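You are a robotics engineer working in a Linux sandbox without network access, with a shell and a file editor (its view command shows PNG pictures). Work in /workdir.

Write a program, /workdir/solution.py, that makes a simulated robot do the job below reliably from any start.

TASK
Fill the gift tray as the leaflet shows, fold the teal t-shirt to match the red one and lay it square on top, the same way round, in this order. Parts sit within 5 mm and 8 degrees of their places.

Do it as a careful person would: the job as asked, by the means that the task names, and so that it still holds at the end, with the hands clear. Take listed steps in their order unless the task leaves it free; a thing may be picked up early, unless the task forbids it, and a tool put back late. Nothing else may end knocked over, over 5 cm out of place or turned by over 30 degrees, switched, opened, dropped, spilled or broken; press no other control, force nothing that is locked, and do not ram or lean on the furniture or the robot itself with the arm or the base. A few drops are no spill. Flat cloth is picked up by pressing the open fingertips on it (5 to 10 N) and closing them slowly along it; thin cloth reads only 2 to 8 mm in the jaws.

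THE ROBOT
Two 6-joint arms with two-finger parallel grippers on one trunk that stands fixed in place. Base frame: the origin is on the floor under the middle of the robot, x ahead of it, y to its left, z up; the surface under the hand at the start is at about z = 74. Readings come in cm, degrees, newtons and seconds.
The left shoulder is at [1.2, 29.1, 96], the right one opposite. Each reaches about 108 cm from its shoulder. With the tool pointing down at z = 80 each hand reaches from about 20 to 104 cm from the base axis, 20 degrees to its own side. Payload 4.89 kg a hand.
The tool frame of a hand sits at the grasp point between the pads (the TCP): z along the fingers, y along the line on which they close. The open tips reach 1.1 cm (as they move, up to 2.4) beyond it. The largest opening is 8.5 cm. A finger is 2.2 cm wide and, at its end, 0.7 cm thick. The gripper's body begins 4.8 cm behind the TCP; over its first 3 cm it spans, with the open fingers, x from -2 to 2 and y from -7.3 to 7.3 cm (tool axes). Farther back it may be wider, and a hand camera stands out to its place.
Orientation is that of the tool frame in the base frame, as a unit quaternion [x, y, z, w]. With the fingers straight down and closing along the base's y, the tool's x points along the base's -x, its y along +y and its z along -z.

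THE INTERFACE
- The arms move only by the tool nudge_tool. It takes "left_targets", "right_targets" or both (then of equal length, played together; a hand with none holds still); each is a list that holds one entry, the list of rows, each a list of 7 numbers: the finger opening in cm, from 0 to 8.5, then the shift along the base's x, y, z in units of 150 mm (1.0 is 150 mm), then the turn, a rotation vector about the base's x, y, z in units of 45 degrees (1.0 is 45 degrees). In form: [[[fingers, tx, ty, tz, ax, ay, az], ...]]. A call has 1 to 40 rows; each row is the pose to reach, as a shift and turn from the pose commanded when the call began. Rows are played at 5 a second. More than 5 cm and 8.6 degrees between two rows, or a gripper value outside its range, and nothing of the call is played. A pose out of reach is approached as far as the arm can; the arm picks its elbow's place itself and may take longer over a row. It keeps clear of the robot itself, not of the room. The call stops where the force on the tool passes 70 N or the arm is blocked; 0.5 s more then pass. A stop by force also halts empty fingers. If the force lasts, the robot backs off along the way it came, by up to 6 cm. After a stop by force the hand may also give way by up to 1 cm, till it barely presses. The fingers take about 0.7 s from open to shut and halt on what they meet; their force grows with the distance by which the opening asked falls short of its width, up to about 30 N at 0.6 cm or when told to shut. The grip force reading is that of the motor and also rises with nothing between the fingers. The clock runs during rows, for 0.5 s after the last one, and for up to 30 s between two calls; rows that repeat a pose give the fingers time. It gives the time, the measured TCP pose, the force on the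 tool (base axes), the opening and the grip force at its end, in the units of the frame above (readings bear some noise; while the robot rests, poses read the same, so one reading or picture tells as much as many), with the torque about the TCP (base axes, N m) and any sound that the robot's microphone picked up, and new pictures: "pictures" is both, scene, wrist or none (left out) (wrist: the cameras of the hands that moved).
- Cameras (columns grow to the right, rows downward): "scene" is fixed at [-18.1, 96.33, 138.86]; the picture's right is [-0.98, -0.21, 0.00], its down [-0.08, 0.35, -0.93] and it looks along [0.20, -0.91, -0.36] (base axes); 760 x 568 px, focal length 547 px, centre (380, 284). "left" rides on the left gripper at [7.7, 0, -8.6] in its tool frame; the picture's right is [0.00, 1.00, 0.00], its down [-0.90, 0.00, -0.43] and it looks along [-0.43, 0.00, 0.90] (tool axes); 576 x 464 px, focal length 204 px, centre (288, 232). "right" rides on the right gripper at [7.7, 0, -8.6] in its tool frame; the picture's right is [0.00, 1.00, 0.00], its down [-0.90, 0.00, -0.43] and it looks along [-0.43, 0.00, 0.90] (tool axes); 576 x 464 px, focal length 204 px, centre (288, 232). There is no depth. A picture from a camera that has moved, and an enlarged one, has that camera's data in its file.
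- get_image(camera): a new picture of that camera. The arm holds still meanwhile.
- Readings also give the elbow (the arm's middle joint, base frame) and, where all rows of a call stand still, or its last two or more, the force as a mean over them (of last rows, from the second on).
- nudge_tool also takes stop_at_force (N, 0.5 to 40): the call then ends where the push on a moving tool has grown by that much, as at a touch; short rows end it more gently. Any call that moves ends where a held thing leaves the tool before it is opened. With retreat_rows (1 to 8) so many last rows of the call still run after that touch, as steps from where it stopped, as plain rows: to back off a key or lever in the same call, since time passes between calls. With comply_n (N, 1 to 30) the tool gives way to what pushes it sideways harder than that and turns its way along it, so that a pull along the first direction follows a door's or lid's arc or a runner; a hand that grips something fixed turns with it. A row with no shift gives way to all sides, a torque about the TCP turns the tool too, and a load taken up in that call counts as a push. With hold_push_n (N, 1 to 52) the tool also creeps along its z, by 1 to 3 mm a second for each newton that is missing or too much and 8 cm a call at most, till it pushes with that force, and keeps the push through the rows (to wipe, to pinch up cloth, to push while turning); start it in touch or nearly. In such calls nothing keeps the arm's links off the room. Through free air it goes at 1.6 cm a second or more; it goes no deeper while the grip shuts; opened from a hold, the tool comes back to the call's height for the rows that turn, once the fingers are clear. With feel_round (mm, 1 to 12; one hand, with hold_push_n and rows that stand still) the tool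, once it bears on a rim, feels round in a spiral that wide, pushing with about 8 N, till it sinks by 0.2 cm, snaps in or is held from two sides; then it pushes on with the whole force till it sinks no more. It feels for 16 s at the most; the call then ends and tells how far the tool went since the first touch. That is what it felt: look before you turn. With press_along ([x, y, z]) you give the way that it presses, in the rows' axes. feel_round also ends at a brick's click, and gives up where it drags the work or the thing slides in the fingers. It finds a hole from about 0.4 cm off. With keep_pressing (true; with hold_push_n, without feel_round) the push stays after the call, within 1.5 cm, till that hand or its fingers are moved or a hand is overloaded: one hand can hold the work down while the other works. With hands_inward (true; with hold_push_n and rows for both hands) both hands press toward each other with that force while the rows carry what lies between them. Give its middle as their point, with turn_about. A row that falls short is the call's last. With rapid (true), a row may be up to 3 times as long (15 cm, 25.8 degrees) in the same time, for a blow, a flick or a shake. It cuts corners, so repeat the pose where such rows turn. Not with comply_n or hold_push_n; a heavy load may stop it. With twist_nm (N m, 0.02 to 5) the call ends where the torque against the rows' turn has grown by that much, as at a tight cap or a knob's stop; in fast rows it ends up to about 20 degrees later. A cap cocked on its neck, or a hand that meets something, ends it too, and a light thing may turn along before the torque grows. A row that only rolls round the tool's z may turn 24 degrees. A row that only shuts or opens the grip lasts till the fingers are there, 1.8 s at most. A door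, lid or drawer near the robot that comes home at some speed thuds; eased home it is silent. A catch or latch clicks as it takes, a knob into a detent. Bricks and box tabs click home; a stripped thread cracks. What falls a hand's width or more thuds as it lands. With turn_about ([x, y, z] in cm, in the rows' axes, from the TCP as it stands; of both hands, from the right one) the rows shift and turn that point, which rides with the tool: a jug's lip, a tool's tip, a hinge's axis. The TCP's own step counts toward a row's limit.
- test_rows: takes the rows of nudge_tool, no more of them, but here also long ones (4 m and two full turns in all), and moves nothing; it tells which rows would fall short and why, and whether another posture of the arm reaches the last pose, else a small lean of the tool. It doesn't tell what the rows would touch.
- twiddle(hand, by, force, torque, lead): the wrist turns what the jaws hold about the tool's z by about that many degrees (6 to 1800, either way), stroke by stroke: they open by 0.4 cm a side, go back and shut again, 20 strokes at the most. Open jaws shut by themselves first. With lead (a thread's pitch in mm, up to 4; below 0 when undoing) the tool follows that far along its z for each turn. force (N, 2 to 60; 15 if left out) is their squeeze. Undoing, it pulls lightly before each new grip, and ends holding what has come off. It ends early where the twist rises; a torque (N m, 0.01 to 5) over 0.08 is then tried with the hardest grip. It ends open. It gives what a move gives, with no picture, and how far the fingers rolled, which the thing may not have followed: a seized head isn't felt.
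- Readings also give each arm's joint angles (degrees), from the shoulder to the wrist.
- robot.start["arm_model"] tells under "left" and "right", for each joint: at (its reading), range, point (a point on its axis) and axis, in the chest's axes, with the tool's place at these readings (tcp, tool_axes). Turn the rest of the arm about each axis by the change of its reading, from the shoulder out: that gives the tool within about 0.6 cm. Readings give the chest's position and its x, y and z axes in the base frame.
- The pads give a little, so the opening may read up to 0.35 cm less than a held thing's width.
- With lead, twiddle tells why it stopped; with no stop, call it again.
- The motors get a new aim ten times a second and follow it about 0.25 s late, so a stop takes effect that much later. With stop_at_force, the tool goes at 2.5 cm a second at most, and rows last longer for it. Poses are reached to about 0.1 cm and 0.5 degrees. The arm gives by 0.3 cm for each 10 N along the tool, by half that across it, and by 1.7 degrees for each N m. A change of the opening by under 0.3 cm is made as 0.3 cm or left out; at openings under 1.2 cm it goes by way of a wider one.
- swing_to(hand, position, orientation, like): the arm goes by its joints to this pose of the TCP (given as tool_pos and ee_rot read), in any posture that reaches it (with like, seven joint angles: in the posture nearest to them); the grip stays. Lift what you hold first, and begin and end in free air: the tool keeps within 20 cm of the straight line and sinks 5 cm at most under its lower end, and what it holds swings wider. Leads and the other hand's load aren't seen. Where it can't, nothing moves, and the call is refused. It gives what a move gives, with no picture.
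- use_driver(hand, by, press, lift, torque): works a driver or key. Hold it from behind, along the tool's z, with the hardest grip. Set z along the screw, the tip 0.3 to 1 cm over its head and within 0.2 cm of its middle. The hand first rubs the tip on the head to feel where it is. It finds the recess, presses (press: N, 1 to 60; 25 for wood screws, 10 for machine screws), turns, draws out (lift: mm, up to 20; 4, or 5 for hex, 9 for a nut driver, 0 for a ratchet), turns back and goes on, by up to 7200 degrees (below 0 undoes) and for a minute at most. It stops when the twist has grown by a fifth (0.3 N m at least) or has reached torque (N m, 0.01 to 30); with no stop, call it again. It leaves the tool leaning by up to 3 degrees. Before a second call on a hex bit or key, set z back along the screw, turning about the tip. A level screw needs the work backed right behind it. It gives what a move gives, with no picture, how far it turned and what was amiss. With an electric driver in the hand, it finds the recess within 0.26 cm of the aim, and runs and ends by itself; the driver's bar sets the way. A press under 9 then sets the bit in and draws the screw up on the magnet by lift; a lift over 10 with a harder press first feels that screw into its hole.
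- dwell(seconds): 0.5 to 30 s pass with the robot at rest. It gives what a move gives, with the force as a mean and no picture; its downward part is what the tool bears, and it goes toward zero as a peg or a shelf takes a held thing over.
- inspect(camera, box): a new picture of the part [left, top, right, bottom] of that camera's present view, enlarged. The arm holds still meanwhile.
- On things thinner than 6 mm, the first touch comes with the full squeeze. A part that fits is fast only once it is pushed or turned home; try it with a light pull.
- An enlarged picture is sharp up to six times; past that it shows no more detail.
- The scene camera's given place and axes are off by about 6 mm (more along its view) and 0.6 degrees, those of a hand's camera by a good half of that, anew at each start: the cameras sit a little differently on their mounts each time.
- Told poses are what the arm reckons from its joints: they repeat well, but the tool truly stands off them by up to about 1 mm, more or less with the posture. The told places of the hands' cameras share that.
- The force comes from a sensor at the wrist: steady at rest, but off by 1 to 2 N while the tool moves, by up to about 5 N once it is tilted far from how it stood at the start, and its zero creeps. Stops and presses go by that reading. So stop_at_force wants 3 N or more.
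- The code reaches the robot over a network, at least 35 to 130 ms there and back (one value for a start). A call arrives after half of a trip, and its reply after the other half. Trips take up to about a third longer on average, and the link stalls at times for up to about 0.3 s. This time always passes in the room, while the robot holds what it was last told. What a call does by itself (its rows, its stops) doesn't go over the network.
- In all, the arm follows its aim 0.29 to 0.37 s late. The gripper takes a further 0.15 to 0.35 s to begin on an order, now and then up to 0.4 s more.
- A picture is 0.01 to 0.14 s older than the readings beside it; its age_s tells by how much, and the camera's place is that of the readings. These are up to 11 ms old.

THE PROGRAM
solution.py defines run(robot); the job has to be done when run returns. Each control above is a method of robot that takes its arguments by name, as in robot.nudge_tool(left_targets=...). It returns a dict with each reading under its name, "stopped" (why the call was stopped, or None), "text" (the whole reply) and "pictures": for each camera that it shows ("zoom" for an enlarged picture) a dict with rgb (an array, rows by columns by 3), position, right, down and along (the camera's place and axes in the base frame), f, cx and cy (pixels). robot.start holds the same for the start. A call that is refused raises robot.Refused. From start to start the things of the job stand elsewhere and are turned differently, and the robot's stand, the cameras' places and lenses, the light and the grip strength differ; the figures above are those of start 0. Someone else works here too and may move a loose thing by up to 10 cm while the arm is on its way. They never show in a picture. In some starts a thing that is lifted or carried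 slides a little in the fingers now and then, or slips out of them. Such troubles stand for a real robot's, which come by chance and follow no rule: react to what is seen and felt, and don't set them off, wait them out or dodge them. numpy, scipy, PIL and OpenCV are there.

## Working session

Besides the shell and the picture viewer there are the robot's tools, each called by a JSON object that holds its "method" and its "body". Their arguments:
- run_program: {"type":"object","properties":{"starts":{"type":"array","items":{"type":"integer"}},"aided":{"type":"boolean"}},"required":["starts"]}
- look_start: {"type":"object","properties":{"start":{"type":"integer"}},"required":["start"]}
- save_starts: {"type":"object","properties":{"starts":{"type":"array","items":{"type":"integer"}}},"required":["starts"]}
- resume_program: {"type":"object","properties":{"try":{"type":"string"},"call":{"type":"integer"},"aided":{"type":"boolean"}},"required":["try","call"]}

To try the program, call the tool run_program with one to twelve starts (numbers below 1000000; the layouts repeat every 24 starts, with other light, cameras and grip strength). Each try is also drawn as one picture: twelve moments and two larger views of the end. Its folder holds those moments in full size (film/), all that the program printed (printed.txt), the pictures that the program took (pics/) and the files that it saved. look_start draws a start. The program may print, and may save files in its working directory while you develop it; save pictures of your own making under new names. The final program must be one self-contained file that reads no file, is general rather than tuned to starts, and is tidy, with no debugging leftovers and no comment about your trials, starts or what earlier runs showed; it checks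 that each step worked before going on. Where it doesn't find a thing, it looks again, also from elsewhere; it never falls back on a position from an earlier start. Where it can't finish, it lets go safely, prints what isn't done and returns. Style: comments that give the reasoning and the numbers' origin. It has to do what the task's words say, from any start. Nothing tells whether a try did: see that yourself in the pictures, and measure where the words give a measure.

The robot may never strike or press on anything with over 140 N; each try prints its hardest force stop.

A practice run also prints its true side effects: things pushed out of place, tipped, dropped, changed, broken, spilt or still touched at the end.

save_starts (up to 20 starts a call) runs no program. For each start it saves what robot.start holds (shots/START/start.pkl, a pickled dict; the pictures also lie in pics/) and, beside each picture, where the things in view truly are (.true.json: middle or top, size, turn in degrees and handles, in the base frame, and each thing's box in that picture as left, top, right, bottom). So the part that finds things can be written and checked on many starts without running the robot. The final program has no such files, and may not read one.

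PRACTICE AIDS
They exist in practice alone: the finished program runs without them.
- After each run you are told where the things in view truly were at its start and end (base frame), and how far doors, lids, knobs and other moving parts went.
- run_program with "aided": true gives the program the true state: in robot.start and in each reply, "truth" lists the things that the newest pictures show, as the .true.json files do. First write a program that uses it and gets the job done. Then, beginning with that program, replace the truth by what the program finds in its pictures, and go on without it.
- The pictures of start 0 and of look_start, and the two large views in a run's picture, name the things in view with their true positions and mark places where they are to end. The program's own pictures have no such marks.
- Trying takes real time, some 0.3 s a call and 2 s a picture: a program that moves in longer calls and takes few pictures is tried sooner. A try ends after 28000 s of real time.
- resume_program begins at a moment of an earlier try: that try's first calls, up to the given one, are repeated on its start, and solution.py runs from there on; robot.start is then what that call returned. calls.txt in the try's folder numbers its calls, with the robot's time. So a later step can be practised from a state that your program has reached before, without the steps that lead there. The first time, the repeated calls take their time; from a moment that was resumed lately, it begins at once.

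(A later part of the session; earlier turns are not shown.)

```bash
cd /workdir; cat src/e_fold.py
```

```text
# ------------------------------------------------------------------ handling the shirt

class Setback(Exception):
    """A move with the cloth went wrong; the work goes on from whatever lies there."""


BITE, OUTSIDE = 4.5, 1.1       # the jaws' opening for a pinch, and how much of it lies beyond the edge
WIDTH = 18.6                   # aimed at; a little under the red shirt's, since folds are round
FREE_Y = -3.5                  # the folded shirt lies to the left of this
SHIRT_Y = 3.0                  # the shirt is folded here, where both arms reach all of it
OPT = dict(gap=2.5, near='left', back=0.5, peel=((0.07, 7), (0.23, 13), (0.42, 15), (0.6, 14), (0.75, 11), (0.88, 7.5), (1, 4.5)), tilt=6, extra=0, near_lean=30, flat=0.55, skew=3.2, wipe=1, land=2.0, slack=2.6, short=1.9, end=-1, bite=6.0, ptilt=3, drag=1.0)


def peek(folder, name):
    pass


class Grip:
    """A pinch at a corner or on an edge.  The hand leans only across its jaws, so that both
    fingertips touch; the inner finger stays put while the outer one pushes the edge up to it."""

    def __init__(self, hand, point, inward, yaw, lean, floor=TABLE, bite=BITE, tilt=0):
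        self.hand, self.yaw, self.bite, self.tilt = hand, yaw, bite, tilt
        self.closing = unit(yaw + 90) * (unit(yaw + 90) @ unit(inward))
        self.point = point + 2.0 * unit(inward) + (bite - OUTSIDE - 2.0) * self.closing
        # On several layers a tilt brings the outer finger down to the table, so that it takes them all.
        self.lean = lean * unit(yaw) + tilt * self.closing
        # 0.2 cm under the floor makes the arm press with 7 N; a leaning finger is 1.1 cm lower at its edge.
        self.z = floor - 0.2 + 1.1 * np.sin(np.radians(abs(lean)))

    def at(self, opening, up=0.0):
        z = self.z + up + opening / 2 * np.sin(np.radians(self.tilt))
        return tip_pose((*(self.point - self.closing * opening / 2), z), self.yaw, opening, self.lean)

    def in_reach(self):
        return min(spare_reach(self.hand, self.at(*state)) for state in ((self.bite, 0), (self.bite, 7), (0, 0))) > 0.6

    def nearest_finger(self):
        return tip_of(self.at(self.bite))[0] - self.bite / 2 * abs(unit(self.yaw + 90)[0])


class Folder:
    """Spreads the teal shirt, folds it and lays it on the red one."""

    def __init__(self, rig, filler):
        self.rig, self.filler, self.edge = rig, filler, filler.table_edge
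        self.random = np.random.default_rng(0)

    # ---- single moves

    def withdraw(self, hands=tuple(SIDE)):
        """Take empty hands back to their own sides.  Drawing in an arm is always in reach, and
        where the hands stand in each other's way the upper one has to go first."""
        rig = self.rig
        for _ in range(3):
            arrived = []
            for hand in sorted(hands, key=lambda h: -rig.aim[h][2]):
                p = rig.aim[hand]
                back = reaching(hand, tip_of(p) + at_height(-5 * unit(outward(hand, p)), 6), p[3], p[6], lean=p[4:6])
                arrived.append(rig.move({hand: [back, PARK[hand]]}))
            if all(arrived):
                return
        raise GiveUp("the arms are in each other's way")

    def scan(self, z=TABLE + 0.4):
        rig, views = self.rig, []
        if norm(rig.aim['left'][:3] - rig.aim['right'][:3]) < 25:
            rig.move({hand: self.aside(hand, rig.aim[hand]) for hand in SIDE})
        for ahead, y, height, lean in ((17, -3, 33, 0), (21, -10, 36, 15)):
            goals = {'left': PARK['left'], 'right': reaching('right', (self.edge + ahead, y, TABLE + height), 0, OPEN, lean)}
            if not rig.move(goals):
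                self.withdraw()
                rig.move(goals)
            views.append(rig.look('right'))
        return Cloth(views, z)

    def carry(self, goals, holding=None, **options):
        """Move with cloth in the fingers, and see that it is still there."""
        arrived = self.rig.move(goals, **options)
        if any(self.rig.opening(hand) < 0.06 for hand in holding or goals):
            raise Setback('the cloth slipped out')
        if not arrived and 'stop_at_force' not in options:
            raise Setback('a move was cut short')
        return arrived

    def choices(self, hand, point, inward, closing, turn=0, least_lean=0, **kind):
        """The pinches that are in reach and on the table, best first: closing as wanted, leaning
        little, and leaving the wrist room for a later turn."""
        point = np.array([max(point[0], self.edge + 0.3), point[1]])
        found, out = [], outward(hand, point)
        for yaw in wrap(closing + 90 + np.arange(0, 360, 15) - out) + out:
            sign = 1 if abs(yaw - out) < 90 else -1
            # Beyond 40 degrees the camera would touch the table.
            grips = (Grip(hand, point, inward, yaw, sign * lean, **kind) for lean in range(least_lean, 41, 5))
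            grip = next(filter(Grip.in_reach, grips), None)
            if grip and abs(yaw - out) < 150 and abs(yaw + turn) < 175 and grip.nearest_finger() > self.edge:
                found.append((abs(wrap(yaw + 90 - closing, 180)) / 45 + norm(grip.lean) / 35 + abs(yaw - out) / 400, grip))
        return [grip for _, grip in sorted(found, key=lambda item: item[0])]

    @staticmethod
    def aside(hand, p):
        return drawn_in(hand, p + (0, 9 * SIDE[hand], 3, 0, 0, 0, 0))

    def approach(self, grips):
        """The way down to the cloth; hands that work close together come in from their own sides."""
        close = int(len(grips) == 2 and norm(grips[0].point - grips[1].point) < 25)
        return {g.hand: [self.aside(g.hand, g.at(g.bite, 7))] * close + [g.at(g.bite, up) for up in (7, 1, 0)]
                for g in grips}

    def feasible(self, *options):
        """Of lists of pinches, one list a hand, the first pinches that go together; else None."""
        return next((grips for grips in list(zip(*options))[:5] if self.rig.can(self.approach(grips))), None)

    def pinch(self, *grips):
        if not self.rig.move(self.approach(grips)):
            raise Setback('the way to the cloth was blocked')
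        self.carry({g.hand: [g.at(opening, 0.02 * k) for k, opening in enumerate([*np.arange(g.bite - 1.5, 0, -1.5), 0, 0, 0])]
                    for g in grips})

    def release(self, ways, far=1.0):
        """Let go and wipe off: the piece that stood in the jaws is pushed over the way it should lie."""
        def path(hand):
            p, way = self.rig.aim[hand], unit(ways[hand]) * far
            return [reaching(hand, tip_of(p) + (*(way * ahead), up), p[3], 3.0, lean=p[4:6])
                    for ahead, up in ((0, 0.1), (0.1, 0.2), (0.2, 0.3), (2.5, 0.3), (4.5, 1), (4.5, 8))]

        self.rig.move({hand: path(hand) for hand in ways})

    def let_go(self):
        """After a setback: one hand puts down whatever is still held, well inside the table."""
        rig = self.rig
        for hand in SIDE:
            rig.sync(hand)
        holding = [h for h in SIDE if rig.aim[h][6] == 0 and rig.opening(h) > 0.06]
        last = max(holding, key=lambda h: rig.aim[h][2], default=None)
        empty = [h for h in SIDE if h != last]
        rig.move({h: changed(rig.aim[h], 0.5, BITE) for h in empty}, hold=2)
        self.withdraw(empty)
        if last:
            self.put_down(last)
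            self.withdraw([last])

    def put_down(self, hand):
        """Lift the cloth clear of everything and trail it onto the middle of the table."""
        p, side = self.rig.aim[hand], SIDE[hand]
        up = reaching(hand, tip_of(p) * (1, 1, 0) + (-3, 0, TABLE + 56), p[3], lean=p[4:6])
        trail = [reaching(hand, (self.edge + 18, y * side, TABLE + z), 0) for y, z in ((-8, 56), (-8, 44), (16, 3))]
        self.rig.move({hand: [up] + trail})
        self.release({hand: 90 * side})

    def tips(self):
        return {hand: tip_of(self.rig.aim[hand]) for hand in SIDE}

    def stretch(self, places, yaws):
        """Lift the cloth between both hands and draw them apart till it is taut; returns their distance."""
        rig, tips = self.rig, self.tips()
        middle, line = (places['left'] + places['right']) / 2, places['left'] - places['right']
        line, gap = line / norm(line), norm(tips['left'] - tips['right'])

        def apart(distance):
            return {h: reaching(h, middle + SIDE[h] * line * distance / 2, yaws[h], least=45) for h in SIDE}

        gap = max(gap - 0.5, 20)
        self.carry({h: [reaching(h, tips[h] + (-2, 0, 6), rig.aim[h][3], lean=rig.aim[h][4:6]), goal]
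                    for h, goal in apart(gap).items()})
        if self.carry(apart(62), step=1, stop_at_force=3.5):     # no two points of the shirt are 57 cm apart
            raise Setback('the cloth never came taut')
        tips = self.tips()
        return norm(tips['left'] - tips['right']) - 1.0          # the stop comes about 1 cm late

    def fling(self, ends, heights, yaws):
        """Swing the hanging cloth out and draw it back onto the table, so that it trails flat."""
        def at(hand, ahead, up):
            return reaching(hand, (self.edge + ahead, ends[hand][1], heights[hand] + up), yaws[hand], least=45)

        self.carry({h: at(h, 11, 2) for h in SIDE})
        self.carry({h: [at(h, *row) for row in ((24, 2), (37, 1), (40, -3), (38, -12), (32, -20))] for h in SIDE},
                   step=14.9, rapid=True)
        self.carry({h: reaching(h, ends[h], yaws[h], least=27) for h in SIDE})

    def fold_over(self, goals, across, arch=0.7):
        """Swing the held flap over in an arc, to {hand: (tip, yaw, lean)}, and let go of it there."""
        tips, paths = self.tips(), {}
        for hand, (end, yaw, lean) in goals.items():
            start, span = self.rig.aim[hand], end - tips[hand]
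            paths[hand] = []
            for share in (0.2, 0.4, 0.6, 0.8, 1):
                ahead, up = unit(180 - 180 * share)
                tip = tips[hand] + span * (1 + ahead) / 2 + (0, 0, arch * up * max(norm(span[:2]) / 2, 4))
                paths[hand].append(reaching(hand, tip, start[3] + share * (yaw - start[3]),
                                            lean=start[4:6] + share * (lean - start[4:6])))
        self.carry(paths, step=4)
        self.release({hand: across for hand in goals})

    # ---- from the heap to a flat shirt

    def lowest_corner(self, hand):
        """Let the cloth hang from one hand and trail it onto the table, so that its lowest point,
        a corner, lies free for the other hand."""
        rig, other, side = self.rig, OTHER[hand], SIDE[hand]
        x = self.edge + 17
        top = reaching(hand, (x, -8 * side, TABLE + 62), outward(hand, (x, -8 * side)), least=60)
        lift = reaching(hand, tip_of(rig.aim[hand]) + (-3, 0, 12), rig.aim[hand][3], lean=rig.aim[hand][4:6])
        away = drawn_in(other, changed(rig.aim[other], 3, OPEN))
        self.carry({hand: [lift, top], other: [away, PARK[other]]}, [hand])
        self.carry({hand: [changed(top, up) for up in (-12, -12, 0, 0, -12, -12, 0, 0)]}, step=13, rapid=True)
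        trail = [reaching(hand, (x, y * side, TABLE + z), 0, least=30) for y, z in ((-8, 54), (30, 20))]
        self.carry({hand: trail, other: [PARK[other], pose((x + 5, -14 * side, 104), 0, OPEN)]}, [hand])
        cloth = Cloth([rig.look(other)])
        ends = sorted((c for c in cloth.corners() if side * c[0][1] < 24), key=lambda c: side * c[0][1] - 3 * c[2])
        for point, inward, _ in ends[:2]:
            grips = self.feasible(self.choices(other, point, inward, inward))
            if grips:
                return self.pinch(*grips)
        raise Setback('the trailing corner is out of reach')

    def first_grip(self, cloth):
        def merit(corner):
            point, _, likeness = corner
            far = max(min(radius(hand, point) for hand in SIDE) - 85, 0) / (8 if cloth.area < 450 else 30)
            return likeness + norm(point - cloth.points.mean(0)) / 40 - far + 0.4 * self.random.random()

        for point, inward, _ in sorted(cloth.corners(), key=merit, reverse=True):
            for grip in self.choices(min(SIDE, key=lambda h: radius(h, point)), point, inward, inward):
                return grip
        raise GiveUp('the teal shirt is out of reach')

    def shake_out(self, cloth):
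        """Hold the shirt by two opposite corners and lay it down; then its outline can be told."""
        grip = self.first_grip(cloth)
        self.pinch(grip)
        self.lowest_corner(grip.hand)
        if cloth.area < 450:                   # in a heap the first hold is no corner
            self.lowest_corner(OTHER[grip.hand])
        yaws = {h: 0 for h in SIDE}
        gap = self.stretch({h: np.array([self.edge + 25, 26 * side, TABLE + 40]) for h, side in SIDE.items()}, yaws)
        print('plain gap', gap)
        self.lay_plainly(gap, yaws)

    def lay_plainly(self, gap, yaws):
        """Lay the cloth down from two holds, with its farthest tip where both arms reach it."""
        ends = {h: np.array([self.edge + 9, side * gap / 2, TABLE + 4]) for h, side in SIDE.items()}
        self.fling(ends, {h: TABLE + 36 for h in SIDE}, yaws)
        views = [self.rig.look(hand) for hand in SIDE]
        seen = np.vstack([view.ground(np.argwhere(view.mask('teal'))[:, ::-1], TABLE + 0.4) for view in views])
        seen = seen[(abs(seen - (self.edge + 25, 0)) < 30).all(1)]
        far = seen[np.argsort(seen[:, 0])[-40:]].mean(0) if len(seen) else np.zeros(2)
        print('far tip', far)
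        shift = (np.clip(95 - far[0], -4.5, -1.5),
                 np.clip(-far[1], max(self.filler.tray[1] + TRAY_HALF[1] + 11 + gap / 2, -8), 8), -2.5)
        self.carry({h: reaching(h, ends[h] + shift, yaws[h]) for h in SIDE}, step=3)
        self.release({h: 90 * side for h, side in SIDE.items()})

    def side_grips(self, cloth, frame, fit):
        """Pinches at one side's sleeve tip and hem corner, if the outline shows both: (sleeve, hem)."""
        pairs = filter(None, (cloth.side_corners(frame, fit, side) for side in (1, -1)))
        for sleeve, hem in sorted(pairs, key=lambda pair: -pair[0][2] - pair[1][2]):
            for hand in sorted(SIDE, key=lambda h: SIDE[h] * (hem[0][1] - sleeve[0][1])):
                turn = wrap(90 - bearing((sleeve[0] - hem[0]) * SIDE[hand]))
                grips = abs(turn) < 110 and self.feasible(*(self.choices(h, *corner[:2], frame[2] + 90, turn)
                                                            for h, corner in ((hand, sleeve), (OTHER[hand], hem))))
                if grips:
                    return grips
        return None

    def lay_by_side(self, sleeve, hem):
        """Lay the shirt flat, lengthwise in front of the robot, and fold the held side in without
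        letting go.  Returns its frame, if the holds were right, and whether it lies face down."""
        rig, neck = self.rig, SIDE[sleeve.hand]
        self.pinch(sleeve, hem)
        turn = wrap(90 - bearing((sleeve.point - hem.point) * neck)) + 17 * neck
        yaws = {g.hand: 90 * np.sign(g.yaw + turn or 1) for g in (sleeve, hem)}
        # In the shirt's frame the holds are HOLD inside the tip, and diagonally inside the hem's corner.
        holds = {sleeve.hand: SLEEVE + (0.5, -3.3), hem.hand: HEM + (-1.4, -2.4)}
        frame = np.array([self.edge + 0.5 + WIDTH / 2, SHIRT_Y + neck * HEM[0] / 2, -90 * neck])
        ends = {h: np.array([*placed(p * (1, -neck), frame), TABLE + 3]) for h, p in holds.items()}
        span = norm(holds[sleeve.hand] - holds[hem.hand])
        heights = {sleeve.hand: TABLE + 48, hem.hand: TABLE + 48 - span * np.sin(np.radians(OPT['tilt']))}
        gap = self.stretch({h: np.array([self.edge + 20, ends[h][1], heights[h] + 2]) for h in SIDE}, yaws)
        print('gap', round(gap, 1), OPT)
        # Taut, the side runs straight through the armpit, which makes it 5 cm longer.
        if abs(gap - span - 4) > 6:            # these were not the corners they seemed to be
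            self.lay_plainly(gap, yaws)
            return None, False
        ends[hem.hand][1] -= neck * (min(span, gap - 3) + OPT['extra'] - span)
        goals = {h: (np.array([2 * frame[0] - WIDTH - ends[h][0], ends[h][1], TABLE + 1.3]), yaws[h], 0) for h in SIDE}
        # The sag between the hands and the table's edge takes up some cloth.
        ends[sleeve.hand][0] += 1.2
        ends[hem.hand][0] += 2.2
        self.fling(ends, heights, yaws)
        pale = print_mask(rig.look(sleeve.hand)).sum()
        print('print', pale)
        self.fold_over(goals, 0)
        return frame, pale < 100               # the print covers 250 pixels and more from here

    def near_fold(self, cloth, frame, fit):
        """For a flat shirt with its near side folded in, the fold's distance from the middle
        line, as a straight line's two coefficients.  Else None."""
        side, lanes = open_side(frame), np.arange(6, 42, 2.5)
        reach = -side * cloth.edge(frame, 1, -side, lanes)
        line = np.polyfit(lanes, reach, 1)
        flat = fit[side * PATTERN[:, 1] > -5].mean()
        print('near_fold', frame, 'flat', round(flat, 2), np.polyval(line, (3, 43)), abs(np.polyval(line, lanes) - reach).max(), cloth.print.sum() * CELL ** 2)
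        if (flat > OPT['flat'] and abs(np.polyval(line, (3, 43)) - WIDTH / 2).max() < OPT['skew']
                and abs(np.polyval(line, lanes) - reach).max() < 1.2 and cloth.print.sum() * CELL ** 2 < 1.5):
            return line
        return None

    def lay_out(self):
        """Work until the shirt lies flat and face down with the near side folded in."""
        laid, face_down, lays = None, False, 0
        for _ in range(OPT.get('rounds', 16)):
            cloth = self.scan()
            frame, fit = cloth.match() if laid is None else cloth.match(open_side(laid) * PATTERN[:, 1] > -5, laid)
            line = self.near_fold(cloth, frame, fit) if laid is not None else None
            if face_down and line is not None:
                return cloth, frame, fit, line
            # Crumpled shapes agree with the pattern at under 42 points.  When laying by the side
            # gets nowhere, a shake starts it afresh.
            known = (laid is not None or fit.sum() > 42) and lays < 6
            grips = known and self.side_grips(cloth, frame, fit)
            print('SIDE', round(fit.sum()), grips and [(g.hand, g.point, round(g.yaw), g.lean) for g in grips])
            laid, face_down, lays = None, False, lays + 1 if grips else 0
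            try:
                if grips:
                    laid, face_down = self.lay_by_side(*grips)
                else:
                    self.shake_out(cloth)
            except Setback as setback:
                print(setback)
                self.let_go()
        raise GiveUp('the teal shirt could not be spread out')

    # ---- folding

    def fold_far_side(self, cloth, frame, fit, line):
        """Fold the open side in, parallel to the first fold."""
        side = open_side(frame)
        width = np.clip(2 * np.polyval(line, 5), WIDTH - 1, WIDTH + 1.2)     # the collar is to be in the middle
        ends = placed([(x, side * (width - np.polyval(line, x))) for x in (0, 43)], frame)
        across = bearing(ends[1] - ends[0]) - 90 * side
        corners = sorted(cloth.side_corners(frame, fit, side) or (), key=lambda c: -c[0][1])
        grips = self.feasible(*(self.choices(hand, *corner[:2], across) for hand, corner in zip(SIDE, corners)))
        if not grips:
            raise Setback('the far side is out of reach')
        print('far', width, [(g.hand, g.point, round(g.yaw), g.lean) for g in grips])
        self.pinch(*grips)
        goals = {}
        for grip in grips:
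            mirrored = grip.point + 2 * unit(across) * ((ends[0] - grip.point) @ unit(across))
            slant = wrap(across + 90 - grip.yaw, 180)          # jaws that close across the fold work as a hinge
            goals[grip.hand] = at_height(mirrored, TABLE + 1.5), grip.yaw + slant * (abs(slant) < 50), 0
        self.fold_over(goals, across)

    def end_grips(self, cloth, frame, size, end, near, **kind):
        """Two pinches on one end of a folded shirt that lies across the robot's front: (near, far).
        The hands stand one behind the other, so the nearer one leans out of the way."""
        lanes = sorted(np.array([-1, 1]) * max(size[1] / 2 - 2.6, 6), key=lambda y: placed((0, y), frame)[0])
        points = [placed(p, frame) for p in zip(cloth.edge(frame, 0, end, lanes), lanes)]
        for lean in (30, 40):
            grips = self.feasible(*(self.choices(hand, point, frame[2] + 90 + 90 * end, frame[2], least_lean=least, **kind)[:2]
                                    for hand, point, least in zip((near, OTHER[near]), points, (lean, 0))))
            if grips:
                return grips
        raise Setback('the end of the shirt is out of reach')

    def fold_in_half(self, down):
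        """Bring the hem up to the collar; down is the direction from the collar to the hem."""
        cloth = self.scan(TABLE + 0.6)
        frame, size = cloth.box(down)
        print('strip', frame, size, cloth.area / size.prod())
        if abs(size[0] - HEM[0]) > 4 or abs(size[1] - PILE_SIZE[1]) > 4 or cloth.area < 0.8 * size.prod():
            raise Setback('the side folds are not neat')
        grips = self.end_grips(cloth, frame, size, 1, 'right' if frame[1] > -5 else 'left')
        self.pinch(*grips)
        holds = {g: local(g.point, frame) for g in grips}
        if unit(down)[1] > 0:                  # the parcel is to leave room for the tray
            frame[:2] += unit(frame[2]) * max(FREE_Y + size[0] / 2 - frame[1], 0)
            self.carry({g.hand: [changed(g.at(0), 1), reaching(g.hand, at_height(placed(hold, frame), TABLE + 1.5), g.yaw, lean=g.lean)]
                        for g, hold in holds.items()}, step=3)
        # The hem is to end just short of the shoulders, so that one pinch there takes both.
        self.fold_over({g.hand: (at_height(placed((OPT['short'] - x, y), frame), TABLE + 1.8), g.yaw, g.lean * (g is grips[0]))
                        for g, (x, y) in holds.items()}, frame[2] + 180, 0.8)
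        return frame[2]

    def put_in_tray(self, down):
        """Peel the face-down parcel up by its fold and draw it over the tray's end onto the red
        shirt.  It is never lifted clear, for hanging free the side folds spring open."""
        cloth = self.scan(TABLE + 0.9)
        frame, size = cloth.box(down)
        print('parcel', frame, size, cloth.area / size.prod())
        if abs(size - PILE_SIZE).max() > 4.5 or cloth.area < 0.75 * size.prod():
            raise Setback('the last fold is not neat')
        self.filler.slide_tray(np.array([*placed((-size[0] / 2 - OPT['gap'] - TRAY_HALF[0], 0), frame), frame[2]]))
        tray = self.filler.tray
        grips = self.end_grips(cloth, frame, size, 1, OPT['near'], tilt=OPT['ptilt'])
        self.pinch(*grips)
        paths = {}
        for grip in grips:
            x, y = local(grip.point, frame)
            end = placed((PILE_MIDDLE[0] - x + OPT['back'], y), tray)
            paths[grip.hand] = [reaching(grip.hand, (*(grip.point + share * (end - grip.point)), TABLE + z), grip.yaw, lean=grip.lean)
                                for share, z in OPT['peel']]
        if OPT.get('watch'):
            for k in range(1, len(OPT['peel'])):
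                self.carry({h: p[k - 1] for h, p in paths.items()}, step=3)
                peek(self, 'lifted' if k > 2 else '')
            paths = {h: p[-1] for h, p in paths.items()}
        self.carry(paths, step=3)
        peek(self, 'placed')
        self.release({g.hand: tray[2] + 180 for g in grips}, 0.7)
        self.withdraw()

    def look_in_tray(self):
        tray = self.filler.tray
        self.rig.move({'right': over('right', placed(PILE_MIDDLE, tray) - (2, 0), 103)})
        view = self.rig.look('right')
        self.rig.zoom('right', view, ring(placed(PILE_MIDDLE, tray), 16, PILE_TOP))
        cloth = Cloth([view], PILE_TOP + 0.9)
        frame, size = cloth.box(tray[2])
        print('in tray', local(frame[:2], tray) - PILE_MIDDLE, frame[2] - tray[2], size, cloth.area / size.prod(), cloth.print.sum() * CELL ** 2)

    def fold(self):
        for _ in range(6):
            cloth, frame, fit, line = self.lay_out()
            try:
                self.fold_far_side(cloth, frame, fit, line)
                self.put_in_tray(self.fold_in_half(frame[2]))
                return self.look_in_tray()
            except Setback as setback:
                print(setback)
                self.let_go()
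        raise GiveUp('the teal shirt is not folded neatly')
```

```bash
cd /workdir; for f in dev/tools.py dev/harness.py dev/p4.py dev/p6.py dev/mock2.py dev/scans.py dev/after.py dev/trail.py; do echo "#### $f"; cat $f; done
```

```text
#### dev/tools.py


STARTS = {0: [58.89, -42.44, 106.61], 1: [47.15, -37.26, 105.83], 2: [59.66, -52.15, 100.47], 3: [57.5, -47.24, 109.82], 4: [56.22, -50.03, 107.75], 5: [54.47, -46.23, 104.55], 6: [49.38, -43.93, 103.04], 7: [59.26, -45.65, 103.06], 8: [58.7, -42.62, 108.52], 9: [53.63, -57.1, 100.76], 10: [58.68, -48.72, 100.66], 11: [45.23, -46.13, 109.24], 12: [50.08, -44.01, 109.22], 13: [59.8, -54.22, 103.63], 14: [47.73, -42.14, 101.52], 15: [58.96, -51.78, 104.72], 16: [61.4, -50.77, 110.5], 17: [48.32, -49.14, 109.32], 18: [62.56, -41.0, 103.08], 19: [50.07, -36.24, 105.38], 20: [50.21, -49.66, 111.02], 21: [54.02, -42.47, 109.17], 22: [46.79, -41.72, 107.64], 23: [46.95, -50.3, 101.76]}

def which(robot):
    return next((s for s, p in STARTS.items() if np.allclose(robot.start['right_tool_pos'], p, atol=.1)), None)
def peek(folder, name):
    rig = folder.rig
    cams = dict(taut=['scene'], draped=['scene'], folded=[], lifted=['left'], hanging=['left', 'right', 'scene'], above=['scene'], placed=['left', 'right', 'scene']).get(name, [])
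    DEV['tag'] = name
    for cam in cams: rig.robot.get_image(camera=cam)
    DEV['tag'] = None
_scan = Folder.scan
def scan(self, *a):
    c = _scan(self, *a); print('SCAN area', c.area, [(t['own_corners'], t['neck'], t['lies_open'], t['top_z']) for t in DEV['truth'] or [] if t['name'] == 'teal t-shirt'])
    return c
Folder.scan = scan
def _limited(name):
    f = getattr(Folder, name)
    def g(self, *a):
        if time.time() - T0 > OPT.get('limit', 3500): raise GiveUp('dev time limit')
        if name in VARY: VARY[name](self)
        return f(self, *a)
    setattr(Folder, name, g)
VARY = {}
for _n in ('lay_by_side', 'shake_out'): _limited(_n)
#### dev/harness.py


# ---------------- development harness (not part of the final program)
import builtins, pickle, time, traceback, sys
np.set_printoptions(precision=2, suppress=True, linewidth=200)
T0 = time.time(); DEV = dict(n=0, truth=None, rig=None, keep=True)
def print(*a):
    with open('log.txt', 'a') as f: builtins.print(*a, file=f)
class Spy:
    def __init__(s, r): s.r = r; s.start = r.start; s.Refused = r.Refused; s.k = 0
    def __getattr__(s, name):
        def call(**kw):
            o = getattr(s.r, name)(**kw); s.k += 1
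            who = '<'.join(f.name for f in traceback.extract_stack()[::-1][1:7] if f.name not in ('play', 'move', 'look', 'zoom', 'travel', '<lambda>', '<listcomp>', 'carry', '<genexpr>'))[:40]
            if o.get('truth'): DEV['truth'] = o['truth']
            if name == 'test_rows': print(f'#{s.k} test', o['text'][:110])
            elif o.get('pictures') and name != 'nudge_tool':
                cam = kw['camera']; p = o['pictures'][cam if name == 'get_image' else 'zoom']; DEV['n'] += 1
                fn = f"{DEV['n']:03d}_{DEV.get('tag') or who.split('<')[0]}_{cam[0]}{'z' if name == 'inspect' else ''}"
                pickle.dump(dict(p, truth=o.get('truth'), mount=DEV['rig'].mount.get(cam), reading={k: v for k, v in DEV['rig'].now.items() if k not in ('pictures', 'text', 'truth')}), open(fn + '.pkl', 'wb'))
                print(f'#{s.k} pic', fn)
            else:
                hs = [h for h in SIDE if h + '_targets' in kw] or SIDE
                print(f"#{s.k} t{o['t']:.1f} r{time.time() - T0:.0f} {who}", *[f"| {h[0]} {np.round(o[h + '_tool_pos'], 1).tolist()} F{o[h + '_ft_force']} o{o[h + '_opening']} g{o[h + '_grip_force']}" for h in hs], (o['stopped'] or '')[:90], *[f'{k}: {str(v)[:100]}' for k, v in o.items() if 'reach' in k or 'sound' in k or 'short' in k])
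            return o
        return call
_init = Rig.__init__
def _keep(self, robot): DEV['rig'] = self; _init(self, robot)
Rig.__init__ = _keep
def _traced(name):
    f = globals()[name]
    def g(*a, **k):
        r = f(*a, **k); print('    ', name, *[x.name for x in a if hasattr(x, 'name')], '->', {q.name: v for q, v in r.items()} if name == 'spot_parts' else r); return r
    globals()[name] = g
for _n in ('fit_part', 'fit_insert', 'find_pile', 'spot_parts', 'find_table_edge'): _traced(_n)
_run = run
def run(robot):
    try: _run(Spy(robot))
    except Exception: print(traceback.format_exc()); builtins.print('EXC', traceback.format_exc()[-200:])
    print('real', time.time() - T0)
#### dev/p4.py
def run(robot):
    s = which(robot); rng = np.random.default_rng(s); print('START', s)
    VARY['lay_by_side'] = lambda f: OPT.update(tilt=int(rng.choice([2, 9])), extra=float(rng.choice([-0.5, 1.5])))
    OPT.update(land=(1.6, 2.6)[s % 2], slack=(2.2, 3.2)[s % 2])
    first = Folder.first_grip; used = []
    def first_grip(self, cloth):
        if used: return first(self, cloth)
        used.append(1); v = s % 6; mid = cloth.points.mean(0)
        tip = cloth.rim[np.argmin(cloth.rim[:, 0])]
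        ext = lambda a: cloth.rim[np.argmax(cloth.rim @ unit(a))]
        point, inward, closing, floor = [(tip + (4, 1), 0, 90, TABLE + 1.6), (ext(135), -45, -45, TABLE), (ext(90), -90, 90, TABLE),
                                         (ext(-120), 70, 90, TABLE), (tip + (8, 0), 0, 90, TABLE + 4.0), (tip + (4, 2), 0, 90, TABLE + .2)][v]
        print('HEAP', v, point)
        for hand in sorted(SIDE, key=lambda h: radius(h, point)):
            g = self.choices(hand, point, inward, closing, floor=floor)
            if g: return g[0]
        print('HEAP default'); return first(self, cloth)
    Folder.first_grip = first_grip
    rig = Rig(robot); f = Filler(rig); f.fill(); print('FILLED', f.tray.tolist(), f.table_edge, rig.mount['right'].tolist())
    Folder(rig, f).fold()
#### dev/p6.py
def run(robot):
    rig = Rig(robot); f = Filler(rig)
    f.tray = np.array([75.14, -21.58, 0.55]); f.table_edge = 59.8; rig.mount['right'] = np.array([0.392, -0.040, -0.107, 0.075, -0.401, -0.178])
    for h in SIDE: rig.aim[h][6] = 3.0
    OPT.update(watch=1)
    fo = Folder(rig, f); fo.withdraw(); ok = {}
    for near in SIDE:
        for x in (63.0, 68.0):
            for lean in (30, 40):
                res = []
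                for y in (44, 40, 24, 15, -10, -16, -20, -24, -28, -32):
                    g = {near: reaching(near, (x, y, 78.5), 0, lean=np.array([lean, 0])), OTHER[near]: reaching(OTHER[near], (x + 12.6, y, 78.5), 0)}
                    ok[near, x, lean, y] = rig.can({h: [fo.aside(h, changed(p, 7)), changed(p, 3), p] for h, p in g.items()}); res.append((y, int(ok[near, x, lean, y]), int(norm(g[OTHER[near]][4:6]))))
                print('PAIR', near, x, lean, res)
    OPT['near'] = 'right' if ok['right', 63.0, 30, -28] else 'left'
    fo.put_in_tray(90)
    fo.look_in_tray()
    f.slide_tray(np.array([83.47, -53.01, 0.04]))
    fo.look_in_tray()
    fo.withdraw()
#### dev/mock2.py
"""Dry run of the cloth code: rows are checked, pictures are drawn from scripted outlines."""
import sys, pickle, glob, traceback
src = ''.join(open(f).read() for f in sorted(glob.glob('/workdir/src/*.py')))
exec(src); np.set_printoptions(precision=1, suppress=True, linewidth=200)
FULL = np.vstack([HALF_PATTERN, HALF_PATTERN[:0:-1] * (1, -1)])
def recorded(s, pat='*_end*_*.pkl'):
    V = [View(pickle.load(open(f, 'rb')), np.zeros(6)) for f in sorted(glob.glob(f'/workdir/runs/011_start{s}/' + pat))[::-1]]
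    return Cloth(V).rim
class Mock:
    class Refused(Exception): pass
    def __init__(s):
        s.p = {h: PARK[h][:3].copy() for h in SIDE}; s.R = {h: rotation(PARK[h]) for h in SIDE}; s.o = {h: 8.5 for h in SIDE}; s.t = 0
        s.start = s.read(); s.scene = lambda who: []; s.span = 52
    def read(s, **k):
        o = dict(t=s.t, stopped=None, text='', pictures={})
        for h in SIDE: o.update({h + '_tool_pos': s.p[h].tolist(), h + '_ee_rot': s.R[h].as_quat().tolist(), h + '_ft_force': [0, 0, 0], h + '_opening': max(s.o[h], .3), h + '_grip_force': 0})
        return dict(o, **k)
    def spare(s, h, p, R):
        along = R.apply([0, 0, 1]); lean = unit(bearing(along)) * np.degrees(np.arccos(np.clip(-along[2], -1, 1)))
        yaw = bearing((leaning(lean).inv() * R).apply([-1, 0, 0]))
        return spare_reach(h, pose(p, yaw, 0, lean)), wrap(yaw - outward(h, p))
    def test_rows(s, **k):
        for h in SIDE:
            for r in k.get(h + '_targets', [[]])[0]:
                if s.spare(h, s.p[h] + 15 * np.array(r[1:4]), Rotation.from_rotvec(np.array(r[4:]) * 45, degrees=True) * s.R[h])[0] < 0: return {'would fall short': 1}
        return {}
    def nudge_tool(s, rapid=False, stop_at_force=None, **k):
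        hs = [h for h in SIDE if h + '_targets' in k]; n = {len(k[h + '_targets'][0]) for h in hs}; assert len(n) == 1 and max(n) <= 40
        p0, R0 = dict(s.p), dict(s.R); who = [f.name for f in traceback.extract_stack()][-5:-2]; stop = None; worst = 99; near = 99; low = 999
        for i in range(max(n)):
            for h in hs:
                r = k[h + '_targets'][0][i]; p = p0[h] + 15 * np.array(r[1:4]); R = Rotation.from_rotvec(np.array(r[4:]) * 45, degrees=True) * R0[h]
                m = 3 if rapid else 1
                assert norm(p - s.p[h]) <= 5 * m and np.degrees((R * s.R[h].inv()).magnitude()) <= 8.6 * m, (who, i, norm(p - s.p[h]))
                s.p[h], s.R[h], s.o[h] = p, R, r[0]; sp, tw = s.spare(h, p, R); worst = min(worst, sp)
                if abs(tw) > 160: print('  TWIST', who, h, tw)
                low = min(low, (p + R.apply([7.7, 0, -8.6]))[2] - 74)
            s.t += .2; near = min(near, norm(s.p['left'] - s.p['right']))
            if stop_at_force == 3.5 and norm(s.p['left'] - s.p['right']) > s.span + 1: stop = 'force'; break
        s.t += .6
        if VERB or worst < 0 or low < 4: print('  SHORT' if worst < 0 else '  ', f't{s.t:.0f}', who, f'rows {i + 1} spare {worst:.1f} near {near:.0f} cam {low:.0f}', *[s.p[h] for h in hs])
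        return s.read(stopped=stop)
    def get_image(s, camera):
        R = s.R[camera]; pic = dict(position=s.p[camera] + R.apply([7.7, 0, -8.6]), right=R.apply([0, 1, 0]), down=R.apply([-.9026, 0, -.4305]), along=R.apply([-.4305, 0, .9026]), f=204, cx=288, cy=232, rgb=np.full((464, 576, 3), 170, np.uint8))
        v = View(pic, np.zeros(6))
        for poly in s.scene([f.name for f in traceback.extract_stack()]): cv2.fillPoly(pic['rgb'], [np.rint(v.project(at_height(poly, 74.3)) * 16).astype(np.int32)], (25, 105, 105), shift=4)
        return dict(pictures={camera: pic, 'zoom': pic})
    def inspect(s, camera, box): return s.get_image(camera)
def rect(frame, x0, x1, y): return placed([(x0, -y), (x1, -y), (x1, y), (x0, y)], frame)
def trial(state, edge):
    m = Mock(); rig = Rig(m); f = Filler(rig); f.table_edge = edge; f.tray = np.array([edge + 24.2, -63, 0]); f.follow_tray = lambda: None
    fo = Folder(rig, f); S = dict(state='heap', n=0)
    def wrapf(name, before=None, after=None):
        g = getattr(fo, name)
        def w(*a):
            if VERB: print(name)
            before and before(*a); r = g(*a); after and after(*a); return r
        setattr(fo, name, w)
    def side(sl, hem): m.span = 32.5; S['neck'] = SIDE[sl.hand]; S['state'] = 'near'; print('   side', sl.hand, sl.point, round(sl.yaw), sl.lean, hem.point, round(hem.yaw), hem.lean)
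    wrapf('lay_by_side', side); wrapf('shake_out', None, lambda *a: S.update(state='diag'))
    def scene(who):
        if 'lowest_corner' in who:
            sd = 1 if m.o['left'] == 0 else -1; return [np.array([(edge + 17, -5 * sd), (edge + 22, 2 * sd), (edge + 22, 30 * sd), (edge + 12, 30 * sd), (edge + 13, 0)])]
        if S['state'] == 'heap': return [recorded(state, '*heap_*.pkl')]
        if S['state'] == 'diag': return [recorded(state) + (edge - 62, 0)]
        n = S['neck']; fr = np.array([edge + 10.2, 3 + n * 21.6, -90 * n + 2])
        if 'look_in_tray' in who: return [rect(f.tray, -5.5, 16.5, 9.3)]
        if 'put_in_tray' in who: return [rect(fr, 0, 22.3, 9.4)]
        if 'fold_in_half' in who: return [rect(fr, 0, 43.3, 9.4)]
        return [placed(np.c_[FULL[:, 0], n * np.maximum(n * FULL[:, 1], -9.5)], fr)]
    m.scene = scene; OPT['rounds'] = 4
    try: fo.fold()
    except (GiveUp, Setback) as e: print('ENDED', e)
    print('== state', state, edge, 't', round(m.t))
VERB = '-v' in sys.argv
for a in sys.argv[1:]:
    if '=' in a: OPT[a.split('=')[0]] = int(a.split('=')[1])
for st in [int(a) for a in sys.argv[1:] if a.isdigit()]:
    for edge in (64.5, 59.7)[:1 if VERB else 2]: trial(st, edge)
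#### dev/scans.py
import sys
exec(open('/workdir/dev/viz.py').read())
run=sys.argv[1]; n=int(sys.argv[2]); ims=[]
for s in sys.argv[3:]:
    fs=sorted(glob.glob(f'/workdir/runs/{run}_start{s}/*_scan_r.pkl')); row=[]
    for a,b in list(zip(fs[::2],fs[1::2]))[1:n+1]: row.append(draw([a,b],f'{s}:{a.split("/")[-1][:3]}',S=3.4,X=(54,110),Y=(-40,40)))
    ims+=row+[row[0]*0]*(n-len(row))
sheet(ims,n)
#### dev/after.py
import sys,re
exec(open('/workdir/dev/viz.py').read())
# each side lay: the scan before (with the grips) and the scan after
run=sys.argv[1]; ims=[]; S=4.4; X=(56,108); Y=(-30,32)
for s in sys.argv[2:]:
    L=open(f'/workdir/runs/{run}_start{s}/log.txt').read().split('\n'); want=None; fs=[]; grips=[]
    for l in L:
        if l.startswith('SIDE'): grips=[[float(v) for v in m.split(',')] for m in re.findall(r"'(?:left|right)', array\(\[(.*?)\]\)",l)]
        if l.startswith('gap'): want=l[4:8]+' '+' '.join(re.findall(r"'(?:tilt|extra|shake)': ([-\d.]+)",l)); before=fs[-2:]; n=len(fs)
        if l.startswith('plain gap'): want=None
        if l.startswith('print') and want: want+=' UP' if int(l.split()[1])>100 else ' dn'
        if '_scan_r' in l:
            fs.append(f'/workdir/runs/{run}_start{s}/'+l.split()[-1]+'.pkl')
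            if want and len(fs)==n+2:
                if want[-2:] in('UP','dn'):
                    a=draw(before,f'{s}:{before[0].split("/")[-1][:3]}',S=S,X=X,Y=Y,match=False)
                    for p in grips: cv2.circle(a,(int((Y[1]-p[1])*S),int((X[1]-p[0])*S)),4,(0,0,255),2)
                    ims+=[a,draw(fs[-2:],f'-> g{want}',S=S,X=X,Y=Y,match=False)]
                want=None
sheet(ims,8)
#### dev/trail.py
import sys,re
exec(open('/workdir/dev/viz.py').read())
run=sys.argv[1]; ims=[]; N=int(sys.argv[2])
for s in sys.argv[3:]:
    L=open(f'/workdir/runs/{run}_start{s}/log.txt').read().split('\n')
    for i,l in enumerate(L):
        if 'pic' in l and 'lowest_corner' in l:
            f=f'/workdir/runs/{run}_start{s}/'+l.split()[-1]+'.pkl'; h='r' if f.endswith('_r.pkl') else 'l'
            nxt=[x for x in L[i+1:i+9]]
            pin=[x for x in nxt if x.split(' ')[3:4] and x.split(' ')[3].startswith('pinch<lowest')]
            gap=[x for x in nxt if x.startswith('plain gap')]
            sd=1 if h=='r' else -1
            X=(62,98); Y=(-24,34) if sd>0 else (-34,24); S=4.6
            im=draw([f],f'{s}:{f.split("/")[-1][:3]} '+(gap[0][10:14] if gap else '-'),S=S,X=X,Y=Y,match=False)
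            if len(pin)>1:
                p=eval(re.search(r'\[.*?\]',pin[1])[0]); cv2.circle(im,(int((Y[1]-p[1])*S),int((X[1]-p[0])*S)),4,(0,0,255),1)
                cv2.putText(im,re.search(r' o\S+',pin[1])[0],(3,28),0,.4,(0,0,200),1)
            ims.append(im)
sheet(ims[:N],7)
```

```bash
cd /workdir; cat dev/viz.py; ls runs; python3 dev/scans.py 018 6 12 13 14 15 16 17
```

```text
import pickle,glob,time,sys
exec(''.join(open('/workdir/src/'+f).read() for f in ('a_base.py','b_tray.py','d_shirt.py')))
np.set_printoptions(precision=1,suppress=True,linewidth=200)
def load(f):
    p=pickle.load(open(f,'rb')); m=p.get('mount'); return View(p,np.zeros(6) if m is None else m)
def draw(files,label='',S=6,X=(50,116),Y=(-40,40),z=74.4,match=True):
    V=[load(f) for f in files]; G=at_height(np.stack(np.meshgrid(np.arange(X[1],X[0],-1/S),np.arange(Y[1],Y[0],-1/S),indexing='ij'),-1),z)
    ims=np.array([v.sample(v.rgb,G) for v in V]); ok=np.array([v.sample(v.mask('teal')*255,G)>127 for v in V])*1000+(ims.sum(-1)>120)*100-np.arange(len(V))[:,None,None]
    im=np.take_along_axis(ims,ok.argmax(0)[None,...,None],0)[0][...,::-1].copy()
    im=np.clip(im*(200/np.percentile(im,80)),0,255).astype(np.uint8)
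    px=lambda p:(int((Y[1]-p[1])*S),int((X[1]-p[0])*S))
    if match:
      try:
        c=Cloth(V); fr,fit=c.match(); label+=f' a{c.area:.0f} m{fit.sum():.0f} pr{c.print.sum()*CELL**2:.0f}'
        for p,w in zip(placed(PATTERN,fr),fit): cv2.circle(im,px(p),1,(0,0,255) if w>.5 else (60,60,60),-1)
        for p,d,q in c.corners(): cv2.circle(im,px(p),5,(255,0,255),1); cv2.putText(im,f'{q*9.9:.0f}',px(p-2.5*unit(d)),0,.4,(160,0,160),1)
      except GiveUp: pass
    for t in V[0].picture.get('truth') or []:
        if t['name']=='teal t-shirt':
            for n,p in zip('ABSTN',t['own_corners']+[t['neck']]): cv2.putText(im,n,px(p),0,.45,(0,255,255),1)
    cv2.putText(im,label,(3,13),0,.45,(0,0,0),3); cv2.putText(im,label,(3,13),0,.45,(255,255,255),1); return im
def sheet(ims,n,out='/workdir/tmp/m2.png'):
    ims=list(ims)
    while len(ims)%n: ims.append(ims[0]*0)
    cv2.imwrite(out,np.vstack([np.hstack(ims[i:i+n]) for i in range(0,len(ims),n)]))
004_start0
005_start3
005_start4
005_start6
006_start0
007_start0
008_start0
010_start11
010_start13
010_start16
010_start2
010_start7
011_start0
011_start12
011_start13
011_start15
011_start19
011_start21
011_start4
011_start9
013_start5
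014_start0
015_start0
015_start1
015_start10
015_start11
015_start2
015_start3
015_start4
015_start5
015_start6
015_start7
015_start8
015_start9
016_start9
017_start4
018_start12
018_start13
018_start14
018_start15
018_start16
018_start17
018_start18
018_start19
018_start20
018_start21
018_start22
018_start23
019_start19
020_start19
021_start19
```

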